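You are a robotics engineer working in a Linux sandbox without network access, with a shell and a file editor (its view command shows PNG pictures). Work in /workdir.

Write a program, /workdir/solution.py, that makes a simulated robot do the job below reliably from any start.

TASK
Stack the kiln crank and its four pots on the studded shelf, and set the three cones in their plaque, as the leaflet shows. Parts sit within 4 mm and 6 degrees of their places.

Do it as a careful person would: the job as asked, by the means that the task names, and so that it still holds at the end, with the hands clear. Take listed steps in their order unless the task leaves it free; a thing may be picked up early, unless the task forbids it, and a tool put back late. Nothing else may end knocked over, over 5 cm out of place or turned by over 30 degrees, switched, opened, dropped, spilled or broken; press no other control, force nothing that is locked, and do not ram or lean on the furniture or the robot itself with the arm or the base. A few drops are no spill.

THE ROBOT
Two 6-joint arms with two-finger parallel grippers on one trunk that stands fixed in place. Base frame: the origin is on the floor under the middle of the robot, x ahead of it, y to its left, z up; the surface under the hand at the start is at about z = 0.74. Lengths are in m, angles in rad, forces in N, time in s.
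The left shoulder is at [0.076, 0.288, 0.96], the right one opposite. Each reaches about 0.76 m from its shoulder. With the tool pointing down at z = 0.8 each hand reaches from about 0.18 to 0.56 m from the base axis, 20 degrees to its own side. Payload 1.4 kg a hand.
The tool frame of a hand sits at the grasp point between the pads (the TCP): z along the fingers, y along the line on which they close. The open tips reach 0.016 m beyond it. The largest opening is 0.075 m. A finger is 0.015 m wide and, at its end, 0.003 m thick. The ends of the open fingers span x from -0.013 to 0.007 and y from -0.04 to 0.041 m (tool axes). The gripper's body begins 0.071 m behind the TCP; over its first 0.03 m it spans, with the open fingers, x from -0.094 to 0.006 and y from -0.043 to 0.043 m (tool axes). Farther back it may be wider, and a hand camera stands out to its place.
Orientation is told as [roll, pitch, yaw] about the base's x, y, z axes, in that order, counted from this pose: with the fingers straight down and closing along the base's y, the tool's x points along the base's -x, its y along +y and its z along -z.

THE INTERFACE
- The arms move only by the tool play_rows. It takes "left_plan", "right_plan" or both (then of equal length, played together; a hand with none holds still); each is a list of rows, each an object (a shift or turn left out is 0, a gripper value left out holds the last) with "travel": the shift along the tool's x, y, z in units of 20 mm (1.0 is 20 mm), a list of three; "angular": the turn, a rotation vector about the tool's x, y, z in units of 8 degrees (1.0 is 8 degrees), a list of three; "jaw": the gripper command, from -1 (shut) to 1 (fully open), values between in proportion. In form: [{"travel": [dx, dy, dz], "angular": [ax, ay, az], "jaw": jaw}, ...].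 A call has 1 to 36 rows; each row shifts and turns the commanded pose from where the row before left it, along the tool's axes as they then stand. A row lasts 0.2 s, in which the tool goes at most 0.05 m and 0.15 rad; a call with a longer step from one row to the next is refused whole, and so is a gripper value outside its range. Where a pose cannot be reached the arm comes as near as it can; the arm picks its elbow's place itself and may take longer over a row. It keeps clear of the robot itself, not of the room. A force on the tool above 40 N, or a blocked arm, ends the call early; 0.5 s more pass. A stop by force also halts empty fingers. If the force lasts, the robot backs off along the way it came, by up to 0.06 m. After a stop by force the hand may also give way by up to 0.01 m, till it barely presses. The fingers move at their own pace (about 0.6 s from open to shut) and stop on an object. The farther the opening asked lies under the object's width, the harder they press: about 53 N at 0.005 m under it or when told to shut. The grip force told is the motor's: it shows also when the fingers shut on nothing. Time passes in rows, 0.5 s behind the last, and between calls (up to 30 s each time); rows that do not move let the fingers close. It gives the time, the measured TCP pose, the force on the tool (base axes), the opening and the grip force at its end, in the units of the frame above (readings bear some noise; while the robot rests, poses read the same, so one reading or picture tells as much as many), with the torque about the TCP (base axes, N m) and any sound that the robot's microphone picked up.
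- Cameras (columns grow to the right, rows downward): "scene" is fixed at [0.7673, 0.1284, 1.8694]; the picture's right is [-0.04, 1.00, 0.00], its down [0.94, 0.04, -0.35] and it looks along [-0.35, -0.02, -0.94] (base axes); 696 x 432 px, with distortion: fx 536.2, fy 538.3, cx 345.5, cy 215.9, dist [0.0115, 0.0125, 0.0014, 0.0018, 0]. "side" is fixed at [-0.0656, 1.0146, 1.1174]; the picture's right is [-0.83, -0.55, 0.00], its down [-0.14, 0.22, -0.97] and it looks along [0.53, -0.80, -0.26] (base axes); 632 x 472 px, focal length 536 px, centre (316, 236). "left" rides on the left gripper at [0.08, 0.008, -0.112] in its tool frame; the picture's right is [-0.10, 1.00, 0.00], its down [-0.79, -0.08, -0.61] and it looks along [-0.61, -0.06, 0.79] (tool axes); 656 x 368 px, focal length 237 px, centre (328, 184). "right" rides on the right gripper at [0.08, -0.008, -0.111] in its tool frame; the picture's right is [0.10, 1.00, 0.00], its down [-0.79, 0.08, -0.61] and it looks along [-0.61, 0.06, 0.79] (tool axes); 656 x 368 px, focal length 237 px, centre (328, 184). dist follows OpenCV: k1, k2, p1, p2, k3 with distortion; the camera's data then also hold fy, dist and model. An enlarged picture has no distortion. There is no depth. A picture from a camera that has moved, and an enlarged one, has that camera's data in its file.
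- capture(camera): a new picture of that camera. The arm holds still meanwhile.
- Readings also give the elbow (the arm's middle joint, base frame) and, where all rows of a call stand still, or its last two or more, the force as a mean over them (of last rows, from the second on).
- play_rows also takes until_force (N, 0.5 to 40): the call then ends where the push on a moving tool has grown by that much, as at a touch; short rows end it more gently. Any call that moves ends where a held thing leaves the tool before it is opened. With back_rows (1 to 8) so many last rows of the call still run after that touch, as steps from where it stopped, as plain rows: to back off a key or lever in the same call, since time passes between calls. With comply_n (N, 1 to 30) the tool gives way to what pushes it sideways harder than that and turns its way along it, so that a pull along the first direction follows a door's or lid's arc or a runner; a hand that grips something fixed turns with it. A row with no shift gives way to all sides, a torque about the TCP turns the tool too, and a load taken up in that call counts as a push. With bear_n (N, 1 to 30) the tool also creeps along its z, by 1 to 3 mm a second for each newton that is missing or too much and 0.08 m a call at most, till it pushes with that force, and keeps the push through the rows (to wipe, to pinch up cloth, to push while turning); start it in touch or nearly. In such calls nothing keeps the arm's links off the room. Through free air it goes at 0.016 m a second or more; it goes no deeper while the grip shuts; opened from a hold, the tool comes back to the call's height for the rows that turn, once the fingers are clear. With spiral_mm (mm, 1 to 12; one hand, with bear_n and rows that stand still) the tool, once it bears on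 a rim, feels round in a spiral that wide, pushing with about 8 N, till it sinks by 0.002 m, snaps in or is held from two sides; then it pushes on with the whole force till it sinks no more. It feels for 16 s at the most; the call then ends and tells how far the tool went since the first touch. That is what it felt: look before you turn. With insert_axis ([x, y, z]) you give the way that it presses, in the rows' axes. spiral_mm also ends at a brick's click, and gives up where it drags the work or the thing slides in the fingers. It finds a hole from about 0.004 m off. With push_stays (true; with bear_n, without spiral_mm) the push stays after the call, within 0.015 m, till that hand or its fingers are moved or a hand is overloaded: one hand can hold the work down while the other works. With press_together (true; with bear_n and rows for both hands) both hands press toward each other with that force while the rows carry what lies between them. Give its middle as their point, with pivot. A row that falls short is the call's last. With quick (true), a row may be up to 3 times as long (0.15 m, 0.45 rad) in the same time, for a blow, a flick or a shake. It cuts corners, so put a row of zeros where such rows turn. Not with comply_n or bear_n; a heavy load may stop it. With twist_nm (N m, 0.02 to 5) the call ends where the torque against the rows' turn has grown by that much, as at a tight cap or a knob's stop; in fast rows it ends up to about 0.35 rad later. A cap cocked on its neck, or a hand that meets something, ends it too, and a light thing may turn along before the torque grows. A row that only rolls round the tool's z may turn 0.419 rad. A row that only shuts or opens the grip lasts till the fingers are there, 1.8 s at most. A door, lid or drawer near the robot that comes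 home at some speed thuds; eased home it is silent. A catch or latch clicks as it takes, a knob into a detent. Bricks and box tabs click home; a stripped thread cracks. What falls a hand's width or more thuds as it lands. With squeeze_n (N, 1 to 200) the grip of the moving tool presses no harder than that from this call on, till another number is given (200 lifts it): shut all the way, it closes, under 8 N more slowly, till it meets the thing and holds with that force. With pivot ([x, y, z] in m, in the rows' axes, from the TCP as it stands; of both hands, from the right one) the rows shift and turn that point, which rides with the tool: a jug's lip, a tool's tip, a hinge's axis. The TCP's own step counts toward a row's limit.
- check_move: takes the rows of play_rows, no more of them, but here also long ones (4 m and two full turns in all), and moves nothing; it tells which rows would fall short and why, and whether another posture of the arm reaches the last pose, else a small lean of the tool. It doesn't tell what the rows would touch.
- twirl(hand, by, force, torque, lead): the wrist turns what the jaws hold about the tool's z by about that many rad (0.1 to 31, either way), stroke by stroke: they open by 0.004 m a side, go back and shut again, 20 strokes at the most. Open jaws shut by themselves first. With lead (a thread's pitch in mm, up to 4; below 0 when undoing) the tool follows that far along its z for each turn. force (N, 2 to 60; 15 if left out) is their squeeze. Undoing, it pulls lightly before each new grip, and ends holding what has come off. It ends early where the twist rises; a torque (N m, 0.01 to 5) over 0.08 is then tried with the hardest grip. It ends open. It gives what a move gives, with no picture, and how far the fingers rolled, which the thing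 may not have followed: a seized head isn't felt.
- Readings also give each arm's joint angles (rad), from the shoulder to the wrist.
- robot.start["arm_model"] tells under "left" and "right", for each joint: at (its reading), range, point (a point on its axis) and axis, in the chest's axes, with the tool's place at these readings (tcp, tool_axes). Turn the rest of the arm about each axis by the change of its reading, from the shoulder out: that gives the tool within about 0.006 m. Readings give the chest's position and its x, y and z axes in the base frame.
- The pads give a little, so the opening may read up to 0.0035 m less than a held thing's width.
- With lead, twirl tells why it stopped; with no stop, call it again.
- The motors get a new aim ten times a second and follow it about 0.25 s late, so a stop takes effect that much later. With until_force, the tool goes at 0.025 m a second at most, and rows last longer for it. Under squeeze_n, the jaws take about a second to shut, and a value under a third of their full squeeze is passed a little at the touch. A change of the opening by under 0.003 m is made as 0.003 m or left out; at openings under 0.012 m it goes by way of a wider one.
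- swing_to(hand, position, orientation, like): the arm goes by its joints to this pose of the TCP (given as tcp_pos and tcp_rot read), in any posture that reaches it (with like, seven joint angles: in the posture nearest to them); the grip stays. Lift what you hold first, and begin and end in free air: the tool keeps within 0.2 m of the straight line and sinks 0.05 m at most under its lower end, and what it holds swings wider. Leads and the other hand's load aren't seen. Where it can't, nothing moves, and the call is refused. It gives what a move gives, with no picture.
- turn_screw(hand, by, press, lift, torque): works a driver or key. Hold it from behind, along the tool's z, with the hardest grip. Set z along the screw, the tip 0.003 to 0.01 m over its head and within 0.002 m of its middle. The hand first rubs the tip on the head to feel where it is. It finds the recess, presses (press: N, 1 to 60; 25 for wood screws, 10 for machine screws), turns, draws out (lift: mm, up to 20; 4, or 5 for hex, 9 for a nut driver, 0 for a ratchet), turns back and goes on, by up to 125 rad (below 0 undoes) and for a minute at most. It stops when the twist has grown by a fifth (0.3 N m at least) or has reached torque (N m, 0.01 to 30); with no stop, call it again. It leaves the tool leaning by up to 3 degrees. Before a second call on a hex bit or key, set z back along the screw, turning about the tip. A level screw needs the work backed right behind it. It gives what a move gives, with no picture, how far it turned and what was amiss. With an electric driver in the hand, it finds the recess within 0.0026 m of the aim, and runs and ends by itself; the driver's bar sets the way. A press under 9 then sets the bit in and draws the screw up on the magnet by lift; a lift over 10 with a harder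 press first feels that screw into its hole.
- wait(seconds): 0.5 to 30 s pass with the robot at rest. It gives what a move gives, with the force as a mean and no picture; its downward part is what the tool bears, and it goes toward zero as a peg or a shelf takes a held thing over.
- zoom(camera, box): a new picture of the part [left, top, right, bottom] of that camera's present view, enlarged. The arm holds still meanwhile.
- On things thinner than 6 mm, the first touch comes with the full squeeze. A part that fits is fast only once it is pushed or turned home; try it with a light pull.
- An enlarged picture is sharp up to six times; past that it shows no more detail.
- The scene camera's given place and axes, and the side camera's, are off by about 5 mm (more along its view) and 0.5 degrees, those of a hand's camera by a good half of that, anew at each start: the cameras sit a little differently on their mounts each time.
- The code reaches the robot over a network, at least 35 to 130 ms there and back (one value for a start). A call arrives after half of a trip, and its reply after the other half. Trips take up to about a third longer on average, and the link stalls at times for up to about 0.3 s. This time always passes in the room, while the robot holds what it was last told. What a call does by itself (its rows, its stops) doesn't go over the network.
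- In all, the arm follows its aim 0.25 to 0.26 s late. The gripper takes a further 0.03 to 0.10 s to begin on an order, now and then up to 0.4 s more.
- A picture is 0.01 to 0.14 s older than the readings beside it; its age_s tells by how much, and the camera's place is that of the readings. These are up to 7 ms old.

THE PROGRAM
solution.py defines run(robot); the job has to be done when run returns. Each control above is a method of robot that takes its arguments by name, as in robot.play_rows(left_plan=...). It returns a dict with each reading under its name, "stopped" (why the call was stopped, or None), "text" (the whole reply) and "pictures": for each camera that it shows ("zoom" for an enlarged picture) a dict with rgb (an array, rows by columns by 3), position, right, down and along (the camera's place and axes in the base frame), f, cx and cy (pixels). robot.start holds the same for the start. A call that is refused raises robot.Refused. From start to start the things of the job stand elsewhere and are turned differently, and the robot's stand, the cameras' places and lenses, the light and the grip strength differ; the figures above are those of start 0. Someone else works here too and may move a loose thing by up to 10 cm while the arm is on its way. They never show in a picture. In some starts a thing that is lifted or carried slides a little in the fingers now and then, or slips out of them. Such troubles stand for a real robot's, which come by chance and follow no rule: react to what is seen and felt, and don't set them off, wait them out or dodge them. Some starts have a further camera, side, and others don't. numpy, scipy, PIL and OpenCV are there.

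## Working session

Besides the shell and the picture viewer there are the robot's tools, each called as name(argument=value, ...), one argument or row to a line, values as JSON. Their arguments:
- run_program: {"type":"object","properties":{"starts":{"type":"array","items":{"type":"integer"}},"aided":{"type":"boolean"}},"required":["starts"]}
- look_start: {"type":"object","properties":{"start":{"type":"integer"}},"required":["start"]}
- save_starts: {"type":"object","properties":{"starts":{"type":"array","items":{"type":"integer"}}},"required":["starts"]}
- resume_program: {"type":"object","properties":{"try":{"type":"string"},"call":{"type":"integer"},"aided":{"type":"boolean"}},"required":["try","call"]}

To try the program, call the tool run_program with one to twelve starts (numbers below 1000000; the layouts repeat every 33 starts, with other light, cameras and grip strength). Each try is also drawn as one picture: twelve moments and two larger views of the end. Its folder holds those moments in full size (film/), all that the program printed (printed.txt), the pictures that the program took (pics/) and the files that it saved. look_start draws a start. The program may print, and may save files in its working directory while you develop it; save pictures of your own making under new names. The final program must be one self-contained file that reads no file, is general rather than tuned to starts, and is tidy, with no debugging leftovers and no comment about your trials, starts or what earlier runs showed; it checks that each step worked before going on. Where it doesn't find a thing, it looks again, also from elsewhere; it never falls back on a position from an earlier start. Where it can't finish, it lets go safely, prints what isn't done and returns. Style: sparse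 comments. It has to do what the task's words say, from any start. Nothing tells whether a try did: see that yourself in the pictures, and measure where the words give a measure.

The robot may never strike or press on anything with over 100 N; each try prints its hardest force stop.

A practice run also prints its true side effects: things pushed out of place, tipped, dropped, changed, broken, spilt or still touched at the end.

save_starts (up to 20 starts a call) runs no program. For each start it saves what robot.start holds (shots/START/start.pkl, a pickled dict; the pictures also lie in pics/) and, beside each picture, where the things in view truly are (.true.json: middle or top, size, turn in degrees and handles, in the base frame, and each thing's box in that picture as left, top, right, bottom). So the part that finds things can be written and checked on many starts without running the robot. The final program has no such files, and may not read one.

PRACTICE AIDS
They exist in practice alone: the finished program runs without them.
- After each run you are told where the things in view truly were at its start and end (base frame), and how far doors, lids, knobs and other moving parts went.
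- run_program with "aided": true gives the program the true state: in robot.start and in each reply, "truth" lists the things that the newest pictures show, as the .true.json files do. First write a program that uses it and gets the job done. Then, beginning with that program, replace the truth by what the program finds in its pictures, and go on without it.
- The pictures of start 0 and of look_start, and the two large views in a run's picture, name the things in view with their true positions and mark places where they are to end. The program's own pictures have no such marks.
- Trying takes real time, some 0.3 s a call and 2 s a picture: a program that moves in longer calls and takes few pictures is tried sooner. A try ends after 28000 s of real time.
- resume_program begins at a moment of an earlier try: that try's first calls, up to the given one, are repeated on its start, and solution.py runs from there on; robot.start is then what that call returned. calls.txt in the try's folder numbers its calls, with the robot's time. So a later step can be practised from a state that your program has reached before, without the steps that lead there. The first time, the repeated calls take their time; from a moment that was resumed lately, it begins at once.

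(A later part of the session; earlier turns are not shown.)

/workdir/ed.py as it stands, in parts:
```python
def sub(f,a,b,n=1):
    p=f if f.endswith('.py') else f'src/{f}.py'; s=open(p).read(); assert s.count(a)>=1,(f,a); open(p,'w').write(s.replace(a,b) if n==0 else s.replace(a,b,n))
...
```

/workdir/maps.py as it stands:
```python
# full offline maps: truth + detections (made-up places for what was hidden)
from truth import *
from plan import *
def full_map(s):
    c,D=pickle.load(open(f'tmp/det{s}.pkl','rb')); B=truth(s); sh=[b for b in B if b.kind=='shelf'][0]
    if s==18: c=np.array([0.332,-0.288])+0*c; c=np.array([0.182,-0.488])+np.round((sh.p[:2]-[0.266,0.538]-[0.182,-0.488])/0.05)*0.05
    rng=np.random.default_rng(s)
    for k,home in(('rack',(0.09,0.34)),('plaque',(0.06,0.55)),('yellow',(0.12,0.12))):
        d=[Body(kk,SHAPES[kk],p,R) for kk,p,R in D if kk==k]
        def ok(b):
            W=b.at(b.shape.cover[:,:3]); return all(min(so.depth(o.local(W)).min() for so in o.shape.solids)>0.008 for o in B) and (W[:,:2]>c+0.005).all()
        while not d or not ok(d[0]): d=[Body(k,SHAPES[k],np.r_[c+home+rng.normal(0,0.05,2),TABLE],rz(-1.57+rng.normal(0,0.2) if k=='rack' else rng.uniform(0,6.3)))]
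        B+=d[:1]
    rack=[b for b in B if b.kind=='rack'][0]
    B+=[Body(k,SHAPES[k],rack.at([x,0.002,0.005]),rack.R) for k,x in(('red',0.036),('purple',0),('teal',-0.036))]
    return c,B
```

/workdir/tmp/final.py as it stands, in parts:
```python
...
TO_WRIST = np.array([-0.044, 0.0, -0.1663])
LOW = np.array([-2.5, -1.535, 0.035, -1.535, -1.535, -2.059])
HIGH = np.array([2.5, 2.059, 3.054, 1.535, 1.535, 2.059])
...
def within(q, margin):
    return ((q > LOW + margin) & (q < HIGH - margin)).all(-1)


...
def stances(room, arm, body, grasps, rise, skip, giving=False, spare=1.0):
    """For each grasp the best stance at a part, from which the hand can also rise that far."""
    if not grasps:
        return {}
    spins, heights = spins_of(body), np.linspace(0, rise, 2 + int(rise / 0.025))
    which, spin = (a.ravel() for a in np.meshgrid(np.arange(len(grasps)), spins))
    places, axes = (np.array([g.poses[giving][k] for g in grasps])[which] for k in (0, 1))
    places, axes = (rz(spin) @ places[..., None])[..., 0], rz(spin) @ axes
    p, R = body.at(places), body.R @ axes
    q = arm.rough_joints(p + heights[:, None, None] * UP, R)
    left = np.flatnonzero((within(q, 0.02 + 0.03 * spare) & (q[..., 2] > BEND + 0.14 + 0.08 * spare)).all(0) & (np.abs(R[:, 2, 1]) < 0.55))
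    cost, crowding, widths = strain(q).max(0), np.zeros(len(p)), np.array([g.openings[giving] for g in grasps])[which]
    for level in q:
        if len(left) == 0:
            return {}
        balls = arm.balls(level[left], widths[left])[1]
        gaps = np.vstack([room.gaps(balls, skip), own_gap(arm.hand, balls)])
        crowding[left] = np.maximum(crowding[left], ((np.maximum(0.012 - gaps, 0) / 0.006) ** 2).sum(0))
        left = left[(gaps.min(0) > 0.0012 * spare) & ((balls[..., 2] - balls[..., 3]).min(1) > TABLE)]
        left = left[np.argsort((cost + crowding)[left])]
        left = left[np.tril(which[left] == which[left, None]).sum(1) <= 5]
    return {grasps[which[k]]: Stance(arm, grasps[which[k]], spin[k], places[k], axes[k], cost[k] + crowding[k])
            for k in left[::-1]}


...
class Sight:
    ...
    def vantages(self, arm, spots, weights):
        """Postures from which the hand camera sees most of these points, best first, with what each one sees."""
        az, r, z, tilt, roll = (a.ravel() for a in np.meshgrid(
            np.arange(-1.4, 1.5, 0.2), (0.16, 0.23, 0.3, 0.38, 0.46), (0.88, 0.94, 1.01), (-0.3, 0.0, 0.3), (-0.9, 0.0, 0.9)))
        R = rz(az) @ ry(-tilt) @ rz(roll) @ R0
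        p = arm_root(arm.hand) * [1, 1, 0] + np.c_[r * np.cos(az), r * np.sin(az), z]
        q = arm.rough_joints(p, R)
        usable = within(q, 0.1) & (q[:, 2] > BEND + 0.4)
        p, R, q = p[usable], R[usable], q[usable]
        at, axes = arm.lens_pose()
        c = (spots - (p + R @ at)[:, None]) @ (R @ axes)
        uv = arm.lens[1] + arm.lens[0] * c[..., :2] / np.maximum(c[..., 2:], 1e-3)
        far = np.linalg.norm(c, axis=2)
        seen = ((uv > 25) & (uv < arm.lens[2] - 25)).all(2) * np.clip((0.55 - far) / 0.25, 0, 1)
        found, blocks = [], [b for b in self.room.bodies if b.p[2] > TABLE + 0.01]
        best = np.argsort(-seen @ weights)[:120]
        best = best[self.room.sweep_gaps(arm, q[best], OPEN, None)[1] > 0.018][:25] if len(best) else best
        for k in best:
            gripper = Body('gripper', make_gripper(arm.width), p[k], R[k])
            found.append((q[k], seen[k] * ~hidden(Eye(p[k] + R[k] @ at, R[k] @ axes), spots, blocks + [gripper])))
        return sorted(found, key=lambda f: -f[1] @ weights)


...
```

```bash
cd /workdir && cat src/arm.py
```

```text
from vision import *

OPEN, EMPTY = 0.075, 0.003
BLOCKS = {
    'zero': ([0] * 6, [0.025, 0.02, 0.02, 0.03, 0.03, 0.04]),
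    'base': ([0] * 5, [0.015, 0.015, 0.008, 0.015, 0.015]),
    'mount': ([0] * 6, [0.003] * 3 + [0.005] * 3),
    'sag': ([0.0007, 0.0006, 0.0045, 0.01], [0.0006, 0.0006, 0.003, 0.005]),
    'lash': ([0.0018, 0.0006, 0.0004, 0.0004, 0.0004, 0.0005], [0.0008] + [0.0003] * 5),
    'rest': ([0] * 6, [0.0006] * 3 + [0.0012] * 3),
}
ENDS = np.cumsum([0] + [len(m) for m, _ in BLOCKS.values()])
PART = {name: slice(a, b) for name, a, b in zip(BLOCKS, ENDS, ENDS[1:])}
MEANS, SIZES = (np.concatenate(column).astype(float) for column in zip(*BLOCKS.values()))
JITTER = np.array([0.0003] * 3 + [0.0007] * 3)
STICTION = np.array([0.0021, 0.0058, 0.004, 0.004, 0.0022, 0.001])  # how far each joint trails its aim


class Trouble(Exception):
    """A step did not work."""


def weight_torques(points, axes, p, R):
    masses = [(1.4, (points[1] + points[2]) / 2), (1.0, (points[2] + points[3]) / 2), (0.45, points[3]),
              (0.4, points[4] + 0.02 * R[:, 2]), (0.7, p + R @ [-0.044, 0, -0.09])]
    out = []
    for j in range(1, 5):
        moment = sum(m * (c - points[j]) for m, c in masses[j - 1:])
        out.append(9.81 * (moment[0] * axes[j][1] - moment[1] * axes[j][0]))
    return np.array(out)


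def finger_balls():
    """Balls over one finger: x, distance from its pad, z and radius."""
    rows = []
    for z, far, r in ((0.0148, -0.007, 0.0015), (0.01, -0.013, 0.002), (0.004, -0.017, 0.0025), (-0.004, -0.023, 0.003),
                      (-0.012, -0.03, 0.004), (-0.022, -0.039, 0.006), (-0.034, -0.052, 0.009), (-0.047, -0.072, 0.012),
                      (-0.061, -0.097, 0.0145)):
        first, last = 0.007 - r + 0.1 * r, far + r
        rows += [(x, r, z, r) for x in np.linspace(first, last, 2 + int((first - last) / (0.004 + 1.2 * r)))]
    return np.array(rows)


PADS = finger_balls()
PALM = np.array([(x, y, -0.08, 0.016) for x in np.linspace(-0.084, -0.004, 5) for y in (-0.029, 0, 0.029)]
                + [(-0.08, 0, -0.103, 0.024), (-0.044, 0, -0.11, 0.034), (-0.044, 0, -0.135, 0.034)])
STICK = np.array([(x, 0.1 * x, -0.121, 0.011) for x in (0.01, 0.028, 0.046, 0.062)] + [(0.086, 0.008, -0.119, 0.018)])
HAND_BALLS = 2 * len(PADS) + len(PALM) + len(STICK)


def own_gap(hand, balls):
    """The gap between the hand and its own arm's foot and upper arm, for sets of balls."""
    foot = np.broadcast_to(np.r_[arm_root(hand) - 0.05 * UP, 0.055], (len(balls), 1, 4))
    mine = np.concatenate([foot, balls[:, HAND_BALLS + 11:HAND_BALLS + 16]], 1)[:, None]
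    outer = balls[:, [0, len(PADS), HAND_BALLS - 1, HAND_BALLS - 3], None]
    return (np.linalg.norm(outer[..., :3] - mine[..., :3], axis=-1) - outer[..., 3] - mine[..., 3]).min((1, 2))


class Arm:
    """Moves one arm, and learns from its camera where the hand truly is (a Kalman filter over the arm's faults)."""

    def __init__(self, robot, hand):
        self.robot, self.hand = robot, hand
        self.x, self.P = MEANS.copy(), np.diag(SIZES ** 2)
        self.slack = self.droop = self.bare_droop = np.zeros(6)
        self.q = read_joints(hand, robot.start)
        self.read(robot.start)
        self.aim, self.seen_at = self.q.copy(), self.q.copy()
        picture = robot.start['pictures'][hand]
        eye, (p, R) = eye_of(picture), fk(hand, self.q)
        self.lens = lens_of(picture)
        self.camera = (R.T @ (eye.p - p), R.T @ eye.R)
        self.held = self.load = self.gripped = self.stopped = None

    def read(self, reply):
        q = read_joints(self.hand, reply)
        p, R = fk(self.hand, q)
        miss = np.r_[reply[self.hand + '_tcp_pos'] - p, log(read_rot(reply[self.hand + '_tcp_rot']) @ R.T)]
        w = np.array([8.0] * 3 + [1.0] * 3)
        J = jacobian(self.hand, q) * w[:, None]
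        q = q + np.linalg.solve(J.T @ J + 0.3 * np.eye(6), J.T @ (miss * w))
        self.take_up(q)
        self.refresh()
        self.width, self.squeeze = reply[self.hand + '_width'], reply[self.hand + '_finger_force']
        self.force = np.array(reply.get(self.hand + '_mean force', reply[self.hand + '_force']))

    def take_up(self, q):
        self.slack = np.clip(self.slack - (q - self.q) / (MEANS[PART['lash']] + 0.0005), -1, 1)
        self.q = q

    def bend(self, q, x):
        d = x[PART['zero']] + x[PART['lash']] * self.slack
        d[1:5] += x[PART['sag']] * weight_torques(*chain(self.hand, q))
        return d

    def frame(self, x):
        """The turn and shift from the arm's own frame to the room's."""
        base, root = x[PART['base']], arm_root(self.hand)
        turn = exp([base[3], base[4], 0.0])
        return turn, root + base[:3] - turn @ root

    def refresh(self):
        self.bent, self.stand = self.bend(self.q, self.x), self.frame(self.x)

    def pose(self, q):
        """The tool's pose at other readings, with the arm bent as it is now."""
        (p, R), (turn, shift) = fk(self.hand, q + self.bent), self.stand
        return turn @ p + shift, turn @ R

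    def balls(self, q, width, loaded=False):
        """For many readings, the tool's places and balls over the hand and the arm."""
        (_, shoulder, elbow, wrist, centre, _), axes, p, R = chain(self.hand, q + self.bent)
        hand = np.tile(np.vstack([PADS, PADS, PALM, STICK * [1, SIDE[self.hand], 1, 1]]), (len(q), 1, 1))
        hand[:, :2 * len(PADS), 1] += np.reshape(width, (-1, 1)) / 2
        hand[:, :len(PADS), 1] *= -1
        links = [centre + k * axes[4] for k in (0, 0.045, 0.078)] + [(centre + wrist) / 2]
        links += [*np.linspace(wrist, elbow, 7), *np.linspace(elbow, shoulder, 6)[1:]]
        pts = [hand[..., :3] @ R.swapaxes(1, 2) + p[:, None], np.stack(links, 1)]
        radii = [hand[0, :, 3], np.r_[0.038, 0.038, 0.038, np.full(len(links) - 3, 0.045)]]
        if loaded and self.held is not None:
            cover = self.held.shape.cover
            pts.append((cover[:, :3] @ self.load[1].T + self.load[0]) @ R.swapaxes(1, 2) + p[:, None])
            radii.append(cover[:, 3])
        turn, shift = self.stand
        pts = np.concatenate(pts, 1) @ turn.T + shift
        return p @ turn.T + shift, np.dstack([pts, np.tile(np.concatenate(radii), (len(q), 1))])

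    def detours(self, q, ways=1):
        """Postures over one, and behind it or in more ways round it."""
        p, R = self.pose(q)
        back = unit((arm_root(self.hand) - p) * [1, 1, 0])
        moves = [up * UP for up in (0.03, 0.07, 0.12, 0.19)]
        moves += [up * UP + r * rz(k * 2 * math.pi / ways) @ back for k in range(ways)
                  for up, r in ((0.02, 0.06), (0.07, 0.07), (0.14, 0.08), (0.04, 0.14))]
        return [d for d in self.rough_joints(p + moves, R) if within(d, 0.03)]

    def drawn_in(self, az, r, z, tilt):
        return self.rough_joints(arm_root(self.hand) * [1, 1, 0] + rz(az) @ [r, 0, z], tool_rot(az, tilt))

    def havens(self):
        """Postures near the arm's foot, to pass through."""
        found = (self.drawn_in(az, *rest) for az in np.arange(-1.6, 1.7, 0.4)
                 for rest in ((0.3, 0.9, 0.2), (0.42, 0.9, 0.4), (0.24, 1.0, 0.2), (0.38, 1.04, 0.6), (0.3, 1.18, 0.8)))
        return [q for q in found if within(q, 0.03)]

    def tool(self, x=None):
        x = self.x if x is None else x
        p, R = fk(self.hand, self.q + self.bend(self.q, x))
        (turn, shift), rest = self.frame(x), x[PART['rest']]
        return turn @ p + shift + rest[:3], exp(rest[3:]) @ turn @ R

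    def lens_pose(self, x=None):
        """The camera's pose in the tool's frame."""
        mount = (self.x if x is None else x)[PART['mount']]
        return self.camera[0] + mount[:3], exp(mount[3:]) @ self.camera[1]

    def eye(self, x=None):
        (p, R), (at, axes) = self.tool(x), self.lens_pose(x)
        return Eye(p + R @ at, R @ axes)

    def rough_joints(self, p, R):
        turn, shift = self.stand
        return ik(self.hand, (p - shift) @ turn, turn.T @ R) - self.bent

    def joints(self, p, R):
        """The readings at which the tool truly has this pose."""
        rest = self.x[PART['rest']]
        q = self.rough_joints(p - rest[:3], exp(-rest[3:]) @ R)
        if not within(q, -0.01):
            raise Trouble('a pose is out of reach')
        return q + self.bent - self.bend(q, self.x)

    def expect(self):
        """The camera pose that the model expects, a square root of its covariance, and its slopes."""
        keep, rest = math.exp(-np.abs(self.q - self.seen_at).max() / 0.4), PART['rest']
        self.seen_at = self.q.copy()
        self.x[rest] *= keep
        self.P[rest] *= keep
        self.P[:, rest] *= keep
        self.P[rest, rest] += np.diag((1 - keep ** 2) * SIZES[rest] ** 2)
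        eye, J = self.eye(), []
        for step in np.eye(len(self.x)) * 1e-5:
            other = self.eye(self.x + step)
            J.append(np.r_[other.p - eye.p, log(other.R @ eye.R.T)] / 1e-5)
        J = np.array(J).T
        return eye, np.linalg.cholesky(J @ self.P @ J.T + np.diag(JITTER ** 2)), J

    def learn(self, J, root, twist, covariance):
        S = root @ root.T
        gain = self.P @ J.T @ np.linalg.inv(S)
        self.x = self.x + gain @ twist
        self.P = self.P - gain @ (S - covariance) @ gain.T
        self.refresh()

    def hold(self, body, anew=True):
        """Notes where a body lies in the hand; anew, also as the place where it was gripped."""
        p, R = self.tool()
        self.held, self.load = body, (R.T @ (body.p - p), R.T @ body.R)
        self.gripped = self.load if anew else self.gripped

    def centre(self, point, across):
        """The pads square the held body: one of its points comes between them, one of its axes across them."""
        at, axes = self.load
        middle = (at + axes @ point) * [1, 0, 1]
        axes = exp(np.cross(axes @ across, [0, 1, 0])) @ axes
        self.load = self.gripped = (middle - axes @ point, axes)

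    def carry(self):
        if self.held is not None:
            p, R = self.tool()
            self.held.p, self.held.R = p + R @ self.load[0], R @ self.load[1]

    def tool_for(self, p, R):
        """The tool's pose that puts the held body there."""
        axes = R @ self.load[1].T
        return p - axes @ self.load[0], axes

    def play(self, aims, **options):
        """Sends joint aims as rows; without any, one row that stands still."""
        poses, rows = [fk(self.hand, q) for q in [self.aim] + aims], []
        for (p0, A), (p1, B) in zip(poses, poses[1:]):
            turn = log(A.T @ B)
            n = math.ceil(max(np.linalg.norm(p1 - p0) / 0.048, np.linalg.norm(turn) / 0.145, 0.5))
            rows += [{'travel': ((p1 - p0) @ A @ exp(k * turn / n) / n / 0.02).tolist(),
                      'angular': (np.degrees(turn / n) / 8).tolist()} for k in range(n)]
        rows = rows or [{'jaw': options.pop('jaw')}]
        for first in range(0, len(rows), 36):
            try:
                reply = self.robot.play_rows(**{self.hand + '_plan': rows[first:first + 36]}, **options)
            except self.robot.Refused as refusal:
                raise Trouble(f'a move of the {self.hand} arm was refused: {refusal}')
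            self.stopped = reply['stopped'] or next((key for key in reply if 'out of reach' in key), None)
            if self.stopped:
                break
        for q in () if self.stopped else aims[:-1]:
            self.take_up(q - aims[-1] + read_joints(self.hand, reply))
        self.read(reply)
        self.aim = self.q.copy() if self.stopped else aims[-1] if aims else self.aim
        self.carry()

    def follow(self, path, pace=1.0, eased=True, gain=0.7, **options):
        """Moves the joints through waypoints, aiming ahead by their friction and droop."""
        aims, q = [], self.q
        for goal in path:
            lead = self.droop + STICTION * np.clip((goal - q) / 0.002, -1, 1)
            (p0, A), (p1, B) = fk(self.hand, q), fk(self.hand, goal)
            size = max(np.abs(goal - q).max() / 0.1, np.linalg.norm(p1 - p0) / 0.035, np.linalg.norm(log(A.T @ B)) / 0.11)
            t = np.linspace(0, 1, math.ceil(size / pace * (1 + 0.5 * eased) + 0.001) + 1 + 2 * eased)[bool(aims):]
            aims += [np.clip(q + (goal - q) * s + lead, LOW, HIGH) for s in (t * t * (3 - 2 * t) if eased else t)]
            q = goal
        self.play(aims, **options)
        if self.stopped:
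            raise Trouble(f'the {self.hand} arm was stopped: {self.stopped}')
        self.droop = np.clip(self.droop + gain * (q - self.q), -0.06, 0.06)
        if self.held is None:
            self.bare_droop = self.droop
        elif self.width < EMPTY:
            raise Trouble(f'the {self.held.kind} has slipped out')

    def grip(self, width, squeeze=200):
        self.play([], jaw=float(np.clip(2 * width / OPEN - 1, -1, 1)), squeeze_n=squeeze)

    def shift(self, p, R, pace=0.4, gain=0.5, **options):
        """A straight move to a true pose."""
        p0, A = self.tool()
        n = max(1, math.ceil(max(np.linalg.norm(p - p0) / 0.012, np.linalg.norm(log(R @ A.T)) / 0.04)))
        path = [self.joints(p0 + (p - p0) * k / n, exp(log(R @ A.T) * k / n) @ A) for k in range(1, n + 1)]
        self.follow(path, pace, False, gain, **options)

    def settle(self, p, R, slack=0.001, upright=0.0015, point=(0, 0, 0), tries=6):
        """Nudges the arm till a point of the tool stands where that pose puts it, or is held up; returns the miss."""
        before = -math.inf
        for left in range(tries, -1, -1):
            at, axes = self.tool()
            miss = p + R @ point - at - axes @ point
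            there = math.hypot(*miss[:2]) < slack and abs(miss[2]) < upright and np.linalg.norm(log(R @ axes.T)) < 0.012
            if there or left == 0 or 0.8 * before > miss[2] < -0.0025 > before:
                return miss
            before = miss[2]
            self.shift(p, R)
```

```bash
cd /workdir && cat src/job.py
```

```text
from sight import *
from contextlib import suppress

GUIDES = {'tall': 0.0082, 'short': 0.0084, 'setter': PEG, **dict.fromkeys(CONES, 0.0159 - SOCKET)}
LEVELS = (('blue', 'tall', 0.07), ('pink', 'short', 0.04), ('green', 'short', 0.04))
PLAQUE_AT = (0, -0.1025, SHELF_TOP)


def sits(body, goal, slack):
    """Whether a body stands in a place."""
    off = body.p - goal.p
    turn = wrap(body.yaw - goal.yaw, PERIODS[body.kind]) if body.kind in PERIODS else 0
    return math.hypot(*off[:2]) < slack and abs(off[2]) < 0.002 and body.lean < 0.08 and abs(turn) < 25 * slack


def leaflet(room, skip):
    """The leaflet's places up to its first unfinished step, each with the part that fills it or None."""
    shelf, steps = room.one('shelf'), []
    if shelf is None:
        return [(Body('shelf', SHAPES['shelf'], TABLE * UP), None)]

    def slack(body):
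        over = [b for b in room.bodies if b not in skip and b.p[2] > body.p[2] + 0.003]
        return 0.01 if any(math.dist(b.p[:2], body.p[:2]) < 0.035 for b in over) else body.slack

    def step(kind, places, R):
        goals = [Body(kind, SHAPES[kind], p, R) for p in places]
        parts = [next((b for b in room.all(kind) if b not in skip and sits(b, g, slack(b))), None) for g in goals]
        steps.extend(zip(goals, parts))
        return all(parts) and parts

    studs = sorted(STUDS, key=lambda s: -shelf.at(s)[0])
    z, hub, pegs = SHELF_TOP, shelf.p, shelf.at(studs)
    for pot, pillar, height in LEVELS:
        if not step(pot, [toward((hub + shelf.p) / 2, shelf.at(z * UP), 0)], shelf.R):
            return steps
        pillars = step(pillar, [toward(p, shelf.at(s + z * UP), 0.0004) for p, s in zip(pegs, studs)], shelf.R)
        if not pillars:
            return steps
        z, pegs = z + height, np.array([b.at(height * UP) for b in pillars])
        turn = sum(np.cross(s, shelf.local(p))[2] for p, s in zip(pegs, studs)) / (3 * RING ** 2)
        setter = step('setter', [toward(pegs.mean(0), shelf.at(z * UP), 0)], shelf.R @ rz(turn))
        if not setter:
            return steps
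        z, hub = z + PLATE, setter[0].p
    if step('yellow', [toward((hub + shelf.p) / 2, shelf.at(z * UP), 0)], shelf.R):
        for plaque in step('plaque', [shelf.at(PLAQUE_AT)], shelf.R) or ():
            for kind, at in zip(CONES, SOCKETS['plaque']):
                step(kind, [plaque.at(at)], plaque.R)
    return steps


class Job:
    def __init__(self, robot):
        self.sight = Sight(robot)
        self.room = self.sight.room
        self.arms = [Arm(robot, hand) for hand in SIDE]
        self.robot, self.busy, self.move = robot, self.arms[0], None
        self.rests, self.shunned, self.placed = {}, [], []

    def other(self, arm):
        return self.arms[arm is self.arms[0]]

    def park(self, arm):
        """Takes an arm aside, out of the scene camera's way."""
        if arm not in self.rests:
            eye = self.sight.eye.p
            rays = lifted(spots_in(self.room.area, 0.03), TABLE) - eye
            rays /= np.linalg.norm(rays, axis=1)[:, None]

            def shade(q):
                balls = arm.balls(q[None], OPEN)[1][0, 2 * len(PADS) - 3:]
                off = balls[:, :3] - eye
                near = (off ** 2).sum(1) - (rays @ off.T) ** 2 < (balls[:, 3] + 0.015) ** 2
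                return near.any(1).mean() + 0.015 * np.linalg.norm(q - arm.q) + 0.1 * arm.pose(q)[0][0]

            self.rests[arm] = sorted((q for q in arm.havens() if q[0] * SIDE[arm.hand] > 0.3), key=shade)
        for q in self.rests[arm]:
            if np.abs(q - arm.q).max() < 0.06:
                return
            clear = self.room.sweep_gaps(arm, [q], arm.width, None)[1][0] > 0.019
            path = clear and self.room.route(arm, q, self.other(arm), arm.width)
            if path:
                return arm.follow(path)
        raise Trouble(f'the {arm.hand} arm has no way out')

    def travel(self, arm, q):
        """Moves an arm to a posture if there is a free way."""
        self.park(self.other(arm))
        path = self.room.route(arm, q, self.other(arm), arm.width)
        if path:
            self.busy = arm
            arm.follow(path)
        return bool(path)

    def narrow(self, arm, width):
        """Brings the empty fingers closer together, where nothing stands between them."""
        wide = arm.width
        for q in [arm.q] + arm.detours(arm.q) + arm.havens():
            clear = self.room.sweep_gaps(arm, [q] * 5, np.linspace(width, wide, 5), None)[1].min() > 0.005
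            if clear and (q is arm.q or self.travel(arm, q)):
                arm.grip(width)
                if arm.width < width + 0.004:
                    return
                arm.grip(wide)
                break
        raise Trouble(f'the {arm.hand} fingers are not free')

    def go(self, arm, q, width=None):
        """Brings an arm to a posture, and its empty fingers to an opening."""
        self.park(self.other(arm))
        self.busy = arm
        if width is not None and width < arm.width - 0.002:
            self.narrow(arm, width)
        if not self.travel(arm, q):
            raise Trouble(f'the {arm.hand} arm has no free way')
        if width is not None and width > arm.width + 0.002:
            arm.grip(width)

    def peer(self, arm, spots, weights):
        """Looks at points from a good place; returns the fit and how well each point was seen."""
        for q, seen in self.sight.vantages(arm, spots, weights)[:6]:
            if self.travel(arm, q):
                return self.sight.look(arm), seen
        return None, np.zeros(len(spots))

    def begin(self):
        """Maps the table and lets each arm find itself in that map."""
        sight, room = self.sight, self.room
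        for arm in self.arms[::-1]:
            self.park(arm)
        sight.survey()
        spots = lifted(spots_in(room.area, 0.03), TABLE + 0.02)
        unseen = np.ones(len(spots))
        for arm in self.arms:
            sight.find_mount(arm)
            good = 0
            for _ in range(7):
                known = np.exp(-(cdist(spots, [b.p for b in room.bodies] + [[9, 9, 9]]) / 0.06) ** 2).sum(1)
                fit, seen = self.peer(arm, spots, unseen * (0.3 + np.minimum(known, 2)))
                unseen *= 1 - (0.8 if fit else 0.4) * seen
                if fit:
                    sight.scan(fit.views[0], list(sight.missing()), blockers=fit.riders)
                    good += 1
                if good == 3:
                    break
            else:
                raise Trouble(f'the {arm.hand} camera shows nothing known')
        room.furnish(room.corner, np.mean([arm.x[PART['base']][:3] for arm in self.arms], 0))

    def review(self):
        """Looks for what is missing, and for what is not where it was."""
        sight, room = self.sight, self.room
        spots = lifted(spots_in(room.area, 0.025), TABLE + 0.02)
        unseen = np.ones(len(spots))
        for attempt in range(12):
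            if not sight.suspects and not sight.missing():
                sight.lost = []
                return
            suspects = list(sight.suspects)
            if attempt == 0:
                fit = sight.look(self.busy)
            elif attempt == 1:
                for arm in (self.busy, self.other(self.busy)):
                    self.park(arm)
                fit = sight.overview()
            else:
                hints = [b.p + 0.02 * UP for b in suspects]
                pts = np.vstack([spots] + hints)
                near = np.exp(-(cdist(spots, hints + sight.lost + [[9, 9, 9]]) / 0.12) ** 2).sum(1)
                weights = np.r_[unseen * (0.05 + near), [40] * len(hints)]
                arm = max((a for a in self.arms if a.held is None),
                          key=lambda a: weights @ np.exp(-(cdist(pts, [arm_root(a.hand)])[:, 0] / 0.4) ** 2))
                fit, seen = self.peer(arm, pts, weights)
                unseen *= 1 - 0.8 * seen[:len(spots)]
            if fit:
                for body in suspects:
                    share, count = fit.support([body])
                    if body in sight.suspects and count > 15 and share < 0.4:
                        sight.lose(body)
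                sight.scan(fit.views[0], list(sight.missing()), blockers=fit.riders)
                sight.scan_fallen(fit.views[0], fit.riders)
        sight.suspects.clear()

    def check(self, arm, focus, target=None):
        """A close look that has to agree with the map."""
        fit = self.sight.look(arm, focus, target) or self.sight.look(arm, focus, target)
        if fit is None:
            raise Trouble(f'the {arm.hand} camera does not show what was expected')
        for body in self.sight.suspects:
            if np.linalg.norm(body.p - arm.tool()[0]) < 0.1 + body.shape.radius:
                raise Trouble(f'the {body.kind} is not where it was')
        return fit

    def pick(self, move):
        take, body, planned = move.take, move.body, move.body.copy()
        arm, grasp, up = take.arm, take.grasp, rise_for(body) * UP
        p, R = take.tool_at(body)
        self.go(arm, arm.joints(p + up, R), grasp.openings[0])

        def sight_on():
            body.doubt = standing_doubt(body, 0.002, 0.03)
            self.check(arm, [body], body)
            if np.linalg.norm(body.p - planned.p) > 0.005 or np.linalg.norm(log(body.R @ planned.R.T)) > 0.2:
                raise Trouble(f'the {body.kind} has shifted')
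            return take.tool_at(body)

        p, R = sight_on()
        arm.shift(p + 0.7 * up, R)
        arm.settle(p + 0.7 * up, R, 0.002, 0.005)
        arm.shift(p + 0.005 * UP, R)
        p, R = sight_on()
        arm.settle(p, R, 0.0012, 0.0012)
        arm.grip(0, grasp.squeeze)
        if abs(arm.width - grasp.width + 0.001) > 0.004:
            found = arm.width
            arm.grip(grasp.openings[0])
            raise Trouble(f'the fingers closed to {found:.3f} m on the {body.kind}')
        arm.hold(body)
        arm.centre(rz(take.spin) @ grasp.point, rz(take.spin) @ grasp.poses[1][1][:, 1])
        arm.shift(arm.tool()[0] + up, R, gain=1)
        self.check(arm, [body])

    def place(self, give, seat):
        arm, body, load = give.arm, give.arm.held, give.arm.load
        guide, aside = GUIDES.get(body.kind, 0.0) * (seat().p[2] > TABLE + 0.001), np.zeros(3)

        def over(height):
            goal = seat()
            return arm.tool_for(goal.p + height * UP + aside, goal.R @ rz(give.spin))

        def sight_on():
            for near in self.room.all('plaque', *CONES) if body.kind in CONES else ():
                near.doubt = np.maximum(near.doubt, standing_doubt(near, 0.001, 0.01))
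            self.check(arm, [body, seat()])
            if np.linalg.norm(arm.load[0] - load[0]) > 0.005 or np.linalg.norm(log(arm.load[1] @ load[1].T)) > 0.1:
                raise Trouble(f'the {body.kind} has slid in the fingers')

        def lower(attempt):
            for depth in (0.004, 0.006) if guide else ():
                arm.shift(*over(guide - depth), pace=0.15, gain=0)
                if body.p[2] - seat().p[2] > guide - depth + 0.0035 and (attempt < 3 or body.kind in CONES):
                    return False
            arm.shift(*over(0.0), pace=0.15, gain=0)
            arm.droop = arm.bare_droop
            arm.shift(*over(-0.002 if guide else -0.0007), pace=0.15, gain=0)
            off = body.p - seat().p
            if guide:
                return off[2] < (0.005 if body.kind in CONES else 0.002)
            return off[2] < (0.007 if attempt else 0.002) and math.hypot(*off[:2]) < 0.0015 + 0.0004 * attempt

        self.go(arm, arm.joints(*over(RISE)))
        sight_on()
        hover = guide + (0.006 if body.kind == 'plaque' else 0.003)
        for attempt, beyond in enumerate((0, -0.0017, 0.0017, 0, -0.0033, 0.0033)):
            aside = unit((body.p - arm.eye().p) * [1, 1, 0]) * beyond * (guide > 0)
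            arm.shift(*over(hover + 0.006))
            sight_on()
            loaded = arm.droop
            if arm.settle(*over(hover), 0.0007 if body.kind in CONES else 0.001, 0.0015, arm.load[0])[2] > -0.0025:
                loaded = arm.droop
            if lower(attempt):
                break
            arm.droop = loaded
        else:
            raise Trouble(f'the {body.kind} does not go home')
        goal = seat()
        arm.grip(give.grasp.openings[1])
        arm.held = None
        body.p[2], body.R = goal.p[2], rz(body.yaw)
        body.doubt = standing_doubt(body, 0.0015, 0.02)
        self.placed.append(body)
        body.slack = 0.005 if guide else min(0.002 + 0.0004 * self.placed.count(body), 0.0035)
        p, R = arm.tool()
        arm.shift(p + RISE * UP, R)
        self.check(arm, [body], body)

    def steps(self):
        return leaflet(self.room, [a.held for a in self.arms])

    def deliver(self, arm, index):
        """Sets the held part in its place in the leaflet, or else on the table to be taken anew."""
        body, move, goal = arm.held, self.move, self.steps()[index][0]
        grasp = move.take.grasp.as_held(arm.load)

        def seat():
            now = self.steps()
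            if len(now) <= index:
                raise Trouble('the stack has come apart')
            return now[index][0]

        def options():
            if move.goal.p[2] > TABLE + 0.001 and goal.kind == body.kind and move.setbacks < 3:
                yield seat
            spots = free_spots(self.room, body, lambda spots: 3 * np.linalg.norm(spots - home.p, axis=1), home.yaw)
            for spot in spots:
                yield lambda: spot

        home = move.goal if move.goal.p[2] < TABLE + 0.001 else move.origin
        for option in options():
            for give in stances(self.room, arm, option(), [grasp], RISE, [body], True, 0.0).values():
                return self.place(give, option)
        raise Trouble(f'there is no place for the {body.kind}')

    def advance(self):
        """Takes or sets one part toward the leaflet's next open place; returns False when there is none."""
        if self.room.one('shelf') is None:
            raise Trouble('the shelf was not found')
        steps = self.steps()
        index = next((k for k, (_, part) in enumerate(steps) if part is None), None)
        if index is None:
            return False
        for arm in self.arms:
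            if arm.held is not None:
                self.deliver(arm, index)
                return True
        goal, seated = steps[index][0], [part for _, part in steps if part is not None]
        for part in seated:
            part.slack = max(part.slack, 0.0035)
        bodies = [b for b in self.room.all(goal.kind) if b not in seated]
        if not bodies:
            raise Trouble(f'no {goal.kind} was found')
        self.move = plan_move(self.room, self.arms, bodies, goal, self.shunned, self.placed)
        if self.move is None:
            raise Trouble(f'no arm can bring the {goal.kind} to its place')
        self.pick(self.move)
        return True

    def recover(self):
        """After a setback: finds out what the hands hold, and lifts the busy one clear."""
        reply = self.robot.wait(seconds=1.5)
        for arm in self.arms:
            arm.read(reply)
            if arm.held is not None and arm.width < EMPTY:
                self.sight.lose(arm.held)
                arm.held, arm.droop = None, arm.bare_droop
        if self.move is not None:
            self.move.setbacks += 1
            self.shunned = self.shunned[-3:] + [(self.move.body, self.move.take)]
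        arm = self.busy
        p, R = arm.tool()
        for height in (0.08, 0.06, 0.04, 0.025) if p[2] < TABLE + 0.26 else ():
            path = arm.rough_joints(p + np.linspace(0, height, 7)[:, None] * UP, R)
            if within(path, 0.02).all():
                gaps = self.room.sweep_gaps(arm, path, arm.width, self.other(arm))[1]
                if gaps.min() > min(gaps[0] - 0.002, 0.002):
                    return arm.shift(p + height * UP, R)

    def confirm(self):
        """A last look from above, with the hands clear."""
        for arm in (self.busy, self.other(self.busy)):
            self.park(arm)
        self.sight.overview()
        self.review()
        return self.unfinished() is None

    def unfinished(self):
        """The kind of the first part that is not in its place."""
        return next((goal.kind for goal, part in self.steps() if part is None), None)

    def work(self):
        """Goes on till the job is done, or till setbacks pile up with no headway."""
        begun, troubled, setbacks, furthest = False, False, 0, 0
        for _ in range(160):
            try:
                if troubled:
                    troubled = False
                    self.recover()
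                if not begun:
                    self.begin()
                    begun = True
                self.review()
                if not self.advance() and self.confirm():
                    return
                seated = sum(part is not None for _, part in self.steps())
                setbacks, furthest = setbacks * (seated <= furthest), max(furthest, seated)
            except Trouble as trouble:
                print('Setback:', trouble)
                troubled, setbacks = True, setbacks + 1
                if setbacks > 10:
                    return

    def let_go(self, arm):
        """Leaves what a hand still holds on the nearest clear spot, or else on whatever lies below."""
        body = arm.held
        grasp = self.move.take.grasp.as_held(arm.load)
        for spot in free_spots(self.room, body, lambda spots: np.linalg.norm(spots - body.p, axis=1), body.yaw):
            for give in stances(self.room, arm, spot, [grasp], RISE, [body], True, 0.0).values():
                with suppress(Trouble):
                    self.place(give, lambda: spot)
                if arm.held is None:
                    return
        with suppress(Trouble):
            p, R = arm.tool()
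            arm.shift(p - (body.at(body.shape.corners)[:, 2].min() - TABLE) * UP, R, pace=0.15, until_force=6)
        arm.grip(grasp.openings[0])
        arm.held = None

    def finish(self):
        """Empties the hands and takes them clear."""
        for arm in (self.busy, self.other(self.busy)):
            with suppress(Trouble):
                if arm.held is not None:
                    self.let_go(arm)
            with suppress(Trouble):
                self.park(arm)


def run(robot):
    job = Job(robot)
    job.work()
    job.finish()
    kind = job.unfinished()
    print(f'Not done: the {kind} part is not in its place, nor what follows it in the leaflet.' if kind else 'Done.')
```

```bash
cd /workdir && cat dev.py && cat ed.py sm.sh plantest.py && cp -r src bak/ctx7
```

```text
# dev harness: logs calls (for replay) and traces the job's steps
import sys,pickle,time,traceback,os,glob; sys.path.insert(0,'/workdir/src'); sys.path.insert(0,'/workdir')
import job as J, sight as S, arm as A, find as F_, vision as V
from job import *
from truth import bodies_of
np.set_printoptions(precision=1,suppress=True,linewidth=200)
ARMS=[]; KEEP=None; OUT=None; ROBOT=None; VIZ=None; T0=time.time()
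def say(*a): print('[%d]'%ROBOT.n,*a,file=OUT,flush=True)
class Tap:
    def __init__(s,robot):
        s.r=robot; s.start=robot.start; s.Refused=robot.Refused; s.n=0; s.f=open('log.pkl','wb'); s.dump('start',{},robot.start); s.truth=robot.start.get('truth'); s.last=robot.start
    def dump(s,n,kw,r):
        r=dict(r); r['pictures']={c:{**p,'rgb':cv2.imencode('.png',np.ascontiguousarray(p['rgb']),[cv2.IMWRITE_PNG_COMPRESSION,1])[1]} for c,p in r.get('pictures',{}).items()}
        pickle.dump((n,kw,r),s.f); s.f.flush()
    def __getattr__(s,n):
        def call(**kw):
            s.n+=1; r=getattr(s.r,n)(**kw); s.dump(n,kw,r); s.note(n,r); return r
        return call
    def note(s,n,r):
        s.truth=r.get('truth') or s.truth
        if 'time' in r:
            odd=[k+':'+str(r[k]) for k in r if k not in s.start and k not in('truth',) and 'allow a turn' not in k and 'mean force' not in k and 'so far' not in k]
            if odd or r['stopped']: say('REPLY',r['stopped'],odd)
def read_log(path,want=None):
    with open(path,'rb') as f:
        for i in range(10**6):
            try: n,kw,r=pickle.load(f)
            except EOFError: return
            for p in r['pictures'].values() if want is None or i in want or i==0 else (): p['rgb']=cv2.imdecode(p['rgb'],cv2.IMREAD_UNCHANGED)
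            yield n,kw,r
class End(BaseException): pass
class Replay(Tap):
    Refused=RuntimeError
    def __init__(s,path,stop=10**9,first=0): s.it=read_log(path,range(max(first-60,0),10**6)); s.start=next(s.it)[2]; s.n=0; s.truth=s.start.get('truth'); s.stop=stop
    def __getattr__(s,n):
        def call(**kw):
            kind=lambda n,kw:n if n!='play_rows' else 'grip' if 'squeeze_n' in kw else 'move'
            x=s.__dict__.pop('ahead',None) or next(s.it,None); want=kind(n,kw)
            if x and kind(*x[:2])!='move' and want=='move' and s.__dict__.get('spare',0)<8: s.ahead=x; s.spare=s.__dict__.get('spare',0)+1; return s.lastmove
            s.spare=0; s.n+=1
            while x and kind(*x[:2])=='move' and want!='move':
                for a in ARMS: a.read(x[2]); a.carry()
                s.lastmove=x[2]; x=next(s.it,None); s.n+=1
            if x and x[0]=='play_rows': s.lastmove=x[2]
            if x is None or x[0]!=n or s.n>s.stop: say('END of replay',n,x and x[0]); raise End()
            s.note(n,x[2]); return x[2]
        return call
def wrap_method(cls,name,after=None,before=None):
    f=getattr(cls,name)
    def g(self,*a,**k):
        if before: before(self,*a,**k)
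        t=time.time(); r=f(self,*a,**k)
        if after: after(self,r,time.time()-t,*a,**k)
        return r
    setattr(cls,name,g)
mm=lambda v:np.asarray(v)*1000
def on_look(s,fit,t,arm,focus=None,target=None):
    if fit is None: return say('  look FAILED',arm.hand)
    m=''
    for b in (target,arm.held):
        if b is not None: m+=' %s %s %.2f/%d'%(b.kind,mm(fit.twist(b)),*fit.support([b]))
    say('  look',arm.hand[0],mm(fit.twist(fit.eye)),'%.2f/%d'%fit.support(),m,'SUSPECT '+str([(b.kind,'%.2f/%d'%fit.support([b])) for b in s.suspects]) if s.suspects else '','%.0fs'%t)
    if KEEP is not None: KEEP[ROBOT.n]=([(v,Eye(v.eye.p,v.eye.R)) for v in fit.views],[b.copy() for b in fit.blockers],arm.tool(),arm.held and fit.bodies.index(arm.held),arm.width)
    if VIZ and VIZ[0]<=ROBOT.n<=VIZ[1]:
        from viz import draw,tile
        tile([draw(v,fit.traces,1.5) for v in fit.views],'/workdir/tmp/v%d.png'%ROBOT.n,2)
def versus(room):
    T=bodies_of([t for t in ROBOT.truth or []]); P=[]
    for t in T:
        c=[b for b in room.all(t.kind) if np.linalg.norm((b.p-t.p)[:2])<0.03]
        if c: P.append((t,min(c,key=lambda b:np.linalg.norm((b.p-t.p)[:2]))))
    if len(P)<3: return ''
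    a=np.array([t.p[:2] for t,b in P]); b=np.array([b.p[:2] for t,b in P]); a0=a-a.mean(0); b0=b-b.mean(0)
    th=math.atan2((b0[:,0]*a0[:,1]-b0[:,1]*a0[:,0]).sum(),(a0*b0).sum()); r=b0@rz(th)[:2,:2].T-a0
    return 'vs truth %d/%d shift %s turn %.1f rms %.1f max %.1f'%(len(P),len(T),mm(b.mean(0)-a.mean(0)),math.degrees(th),1000*np.sqrt((r**2).sum(1).mean()),1000*np.linalg.norm(r,axis=1).max())
def on_pick(s,m):
    g=m.take.grasp; R=g.poses[1][1]
    say('PICK',m.body.kind,m.take.arm.hand,mm(m.body.p),'->',mm(m.goal.p),'tilt %d pt %s cost %.1f+%.1f'%(round(math.degrees(math.acos(-R[2,2]))),mm(g.point),m.take.cost,m.give.cost))
def install():
    wrap_method(Sight,'look',on_look)
    wrap_method(Sight,'survey',lambda s,r,t:say('survey %.0fs'%t,mm(s.room.corner),s.missing(),versus(s.room)))
    wrap_method(Sight,'lose',lambda s,r,t,b:say('LOST',b.kind,mm(b.p)))
    wrap_method(Sight,'admit',lambda s,r,t,b:hasattr(s,'surveyed') and say('FOUND',b.kind,mm(b.p),'lean %d'%math.degrees(b.lean)))
    wrap_method(Sight,'find_mount',lambda s,r,t,a:(setattr(s,'surveyed',1),say('mount',r,mm(a.x[PART['mount']]))))
    wrap_method(Job,'begin',lambda s,r,t:say('begun %.0fs'%t,s.sight.missing(),versus(s.room)))
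    wrap_method(Job,'pick',None,on_pick); wrap_method(Job,'review',None,snap)
    wrap_method(Job,'place',lambda s,r,t,g,seat:say('PLACED',s.move.body.kind,mm(s.move.body.p-s.move.goal.p),'vs shelf',mm(s.room.one('shelf').local(s.move.body.p)),'yaw %.1f'%math.degrees(wrap(s.move.body.yaw-s.room.one('shelf').yaw,PERIODS.get(s.move.body.kind,1e-9))),'t=%.0f'%(time.time()-T0)))
    def leap(s,b,*a,f=Fit.leap):
        p,R=b.p.copy(),b.R.copy(); s0=s.support([b])[0]; r=f(s,b,*a)
        if r: say('  LEAP',b.kind,mm(b.p-p),np.degrees(log(b.R@R.T)),'%.2f->%.2f/%d'%(s0,*s.support([b])))
        return r
    Fit.leap=leap
    wrap_method(Arm,'settle',lambda s,r,t,*a,**k:say('  settle',mm(r),'in',ROBOT.n-s.n0),lambda s,*a,**k:setattr(s,'n0',ROBOT.n))
    wrap_method(Arm,'grip',lambda s,r,t,w,*a:w==0 and say('  grip',round(s.width*1000,1),s.squeeze),lambda s,w,*a:w>0 and s.held is not None and say('  release at',mm(s.held.p),'force',s.force))
    wrap_method(Arm,'shift',lambda s,r,t,p,R,**k:say('    shift miss',mm(p-s.tool()[0]),mm(log(R@s.tool()[1].T)),'droop',mm(s.droop),'F',s.force))
    f=Trouble.__init__
    Trouble.__init__=lambda s,*a:(say('TROUBLE',*a),f(s,*a))[1]
class P(pickle.Pickler):
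    def persistent_id(s,o):
        if isinstance(o,Tap): return 'robot'
        if isinstance(o,Shape):
            for k,v in SHAPES.items():
                if v is o: return k
class U(pickle.Unpickler):
    def persistent_load(s,k): return ROBOT if k=='robot' else SHAPES[k]
SNAPDIR='.'
def snap(job):
    ARMS[:]=job.arms
    os.makedirs(SNAPDIR+'/snap',exist_ok=True)
    with open(SNAPDIR+'/snap/%04d.pkl'%ROBOT.n,'wb') as f: P(f).dump(job)
def run_dir(run): return glob.glob('/workdir/runs/%s*'%run)[0]
def load_snap(run,n):
    """the last snapshot at or before call n"""
    fs=[f for f in sorted(glob.glob(run_dir(run)+'/snap/*.pkl')) if int(f[-8:-4])<=n]
    if not fs: return None,0
    job=U(open(fs[-1],'rb')).load()
    for a in job.arms: a.__dict__.setdefault('gripped',a.load)
    return job,int(fs[-1][-8:-4])
def resumed(job):
    def run(robot):
        def make(r): J.Job=Job; job.begin=lambda:job.__dict__.pop('begin'); return job
        J.Job=make
        J.run(robot)
    return run
def main(robot,body=None,resume=None):
    global OUT,ROBOT,T0
    OUT=open('out.txt','w'); ROBOT=Tap(robot); T0=time.time()
    if not getattr(J,'installed',0): install(); J.installed=1
    if resume:
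        job,n=load_snap(*resume); assert n==resume[1],n; body=resumed(job); open('base.txt','w').write('%s %d'%resume)
    try: (body or J.run)(ROBOT)
    except Exception: say(traceback.format_exc()); print(traceback.format_exc()[-300:])
    say('took %.0fs'%(time.time()-T0))
def replay(run,first=0,last=10**9,viz=False,save=False):
    global OUT,VIZ,ROBOT,SNAPDIR
    OUT=sys.stdout; VIZ=(first,last) if viz else None; d=run_dir(run); SNAPDIR=d if save else '/tmp'
    ROBOT=Replay(d+'/log.pkl',last,first)
    if not getattr(J,'installed',0): install(); J.installed=1
    job,n=load_snap(run,first) if first or os.path.exists(d+'/base.txt') else (None,0)
    while ROBOT.n<n: ROBOT.n+=1; next(ROBOT.it)
    try: (resumed(job) if job else J.run)(ROBOT)
    except (End,Trouble): pass
    return job
if __name__=='__main__':
    a=sys.argv[1:]; flags=[x for x in a if x[0]=='-']; a=[x for x in a if x[0]!='-']
    import dev; dev.replay(a[0],*map(int,a[1:]),viz='-v' in flags,save='-s' in flags)
def sub(f,a,b,n=1):
    p=f if f.endswith('.py') else f'src/{f}.py'; s=open(p).read(); assert s.count(a)>=1,(f,a); open(p,'w').write(s.replace(a,b) if n==0 else s.replace(a,b,n))
def between(f,a,b,new):
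    p=f if f.endswith('.py') else f'src/{f}.py'; s=open(p).read(); i=s.index(a); j=s.index(b,i+1) if b else len(s); open(p,'w').write(s[:i]+new+s[j:])
#!/bin/bash
# sm.sh RUN [from to]: summary of a run's log
awk -v a=${2:-0} -v b=${3:-99999} '{n=substr($1,2,length($1)-2)+0; if(n>=a&&n<=b) print}' /workdir/runs/$1/out.txt | grep -E "${4:-PICK|PLACED|TROUBLE|LOST|FOUND|LEAP|REPLY|FAILED|SUSPECT|took|begun|survey|Error}" | sed 's/droop \[[^]]*\]//; s/  */ /g; s/\[ /[/g' | cut -c1-170
from maps import *
import time
def seats(room):
    sh=room.one('shelf'); z=0.016; out=[]
    for pot,pil in(('blue','tall'),('pink','short'),('green','short')):
        out.append((pot,sh.at([0,0,z]),0.03))
        for st in sorted(STUDS,key=lambda s:-np.linalg.norm(sh.at(s)-arm_root('left'))): out.append((pil,sh.at(st+z*UP),0.035))
        z+=0.07 if pil=='tall' else 0.04; out.append(('setter',sh.at([0,0,z]),0.032)); z+=0.012
    out.append(('yellow',sh.at([0,0,z]),0.03)); out.append(('plaque',sh.at([0,-0.1025,0.016]),0.03))
    for k,x in(('red',-1),('teal',0),('purple',1)): out.append((k,sh.at([x*0.028,-0.1005,0.021]),0.035))
    return [(Body(k,SHAPES[k],p,sh.R),r) for k,p,r in out]
for s in map(int,sys.argv[1:]):
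    class Rb: start=start(s)
    arms=[Arm(Rb,'left'),Arm(Rb,'right')]; c,B=full_map(s); room=Room(c); room.bodies=B; done=[]; msg=''; t=time.time(); n=0
    for goal,rise in seats(room):
        for i in range(3):
            m=plan_move(room,arms,[b for b in room.all(goal.kind) if b not in done],goal,[],[])
            if m is None:
                pickle.dump((s,goal.p,goal.R,[(b.kind,b.p,b.R,b in done) for b in B]),open('tmp/fail.pkl','wb'))
                b=[b for b in room.all(goal.kind) if b not in done][0]; msg+=' **%s(g%d)'%(goal.kind,sum(len(stances(room,a,goal,GRASPS[goal.kind],rise,[],True)) for a in arms)); b.p,b.R=goal.p,goal.R; done.append(b); break
            n+=1; m.body.p,m.body.R=m.goal.p,m.goal.R; g=m.take.grasp
            if m.cost>4 or m.goal is not goal: msg+=' %s%s%s%d%s:%.0f+%.0f'%(goal.kind[:2],'' if m.goal is goal else '>',m.take.arm.hand[0].upper(),round(math.degrees(math.acos(-g.poses[1][1][2,2]))),'p'*(g.width==0.0108),m.take.cost,m.give.cost)
            if m.goal is goal: done.append(m.body); break
        else: msg+=' LOOP'+goal.kind
    print(s,n,'%.0fs'%(time.time()-t),msg,flush=True)
```

```bash
cd /workdir && python - <<'E'
from ed import *
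sub('kin',"LOW = np.array([-2.5, -1.535, 0.035, -1.535, -1.535, -2.059])","LOW = np.array([-2.5, -1.535, BEND + 0.2, -1.535, -1.535, -2.059])  # a straighter elbow is sluggish")
sub('kin',"    return ((q > LOW + margin) & (q < HIGH - margin)).all(-1)","    return ((q > LOW + margin * np.array([1, 1, 3, 1, 1, 1])) & (q < HIGH - margin)).all(-1)")
sub('plan',"(within(q, 0.02 + 0.03 * spare) & (q[..., 2] > BEND + 0.14 + 0.08 * spare)).all(0)","within(q, 0.02 + 0.03 * spare).all(0)")
sub('sight',"usable = within(q, 0.1) & (q[:, 2] > BEND + 0.4)","usable = within(q, 0.1)")
E
(python plantest.py 0 1 2 3 4 5 6 7 8 9 10 11 12 13 14 15 16 > tmp/pt_a.txt 2>&1 &) ; timeout 570 python plantest.py 17 18 19 20 21 22 23 24 25 26 27 28 29 30 31 32 > tmp/pt_b.txt 2>&1; cat tmp/pt_a.txt tmp/pt_b.txt
```

```text
0 23 4s  sh>R0:0+0 ye>R10:0+0 pl>L0:0+0 plL30:0+8
1 20 3s  plL30:1+7
2 22 2s  gr>R10:0+0 sh>R10:0+0 plR54:0+13
3 20 2s  plL20:1+9
4 20 3s  plL30:0+7
5 21 3s  pl>L0:0+0 plL30:0+7
6 21 3s  pl>L10:0+0 plL46:1+6 teL35:0+5 puL59:0+6
7 22 4s  bl>R10:0+0 pl>L20:0+0 plL30:0+7
8 21 4s  pl>R20:0+0 plL30:2+7
9 22 2s  pi>R41:0+0 pl>R41:0+0 plL30:0+7
10 20 3s  plL54:0+10
11 23 3s  bl>R28:0+0 sh>R35:0+0 pl>L10:0+0 plL30:0+7
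12 20 3s  plL30:0+7
13 23 3s  sh>R10:0+0 shL65p:0+2 sh>R20:0+0 seL50:0+2 ye>R10:0+0 plL30:1+9
14 23 3s  pi>R20:0+0 gr>R20:0+0 pl>L10:0+0 plL30:0+7
17 20 3s  plL10:0+8
18 23 3s  bl>R46:0+0 piL46:2+1 gr>R20:0+0 pl>L10:0+0 plL30:0+7
19 21 2s  sh>R28:0+0
20 20 2s  plL20:0+8 teL35:2+2
21 22 3s  piL54:3+1 sh>R10:0+0 sh>R54:0+0 plL30:0+10
22 20 3s  plL30:0+7
23 21 3s  gr>R20:0+0 plL30:1+8
24 21 4s  pl>L0:0+0 plL30:0+7
25 20 3s  plL30:0+7
26 21 3s  pl>L10:1+0 plR28:0+5
27 21 4s  pl>L0:0+0 plL30:0+8
28 22 3s  bl>R41:0+0 gr>R28:0+0 plL30:1+8
29 21 3s  pl>L0:0+0 plL30:0+7
30 22 4s  gr>R28:0+0 pl>L10:0+0 plL30:0+7
31 20 3s  plL30:2+7
32 22 3s  gr>R41:0+0 sh>R20:0+0 plL30:1+10
```

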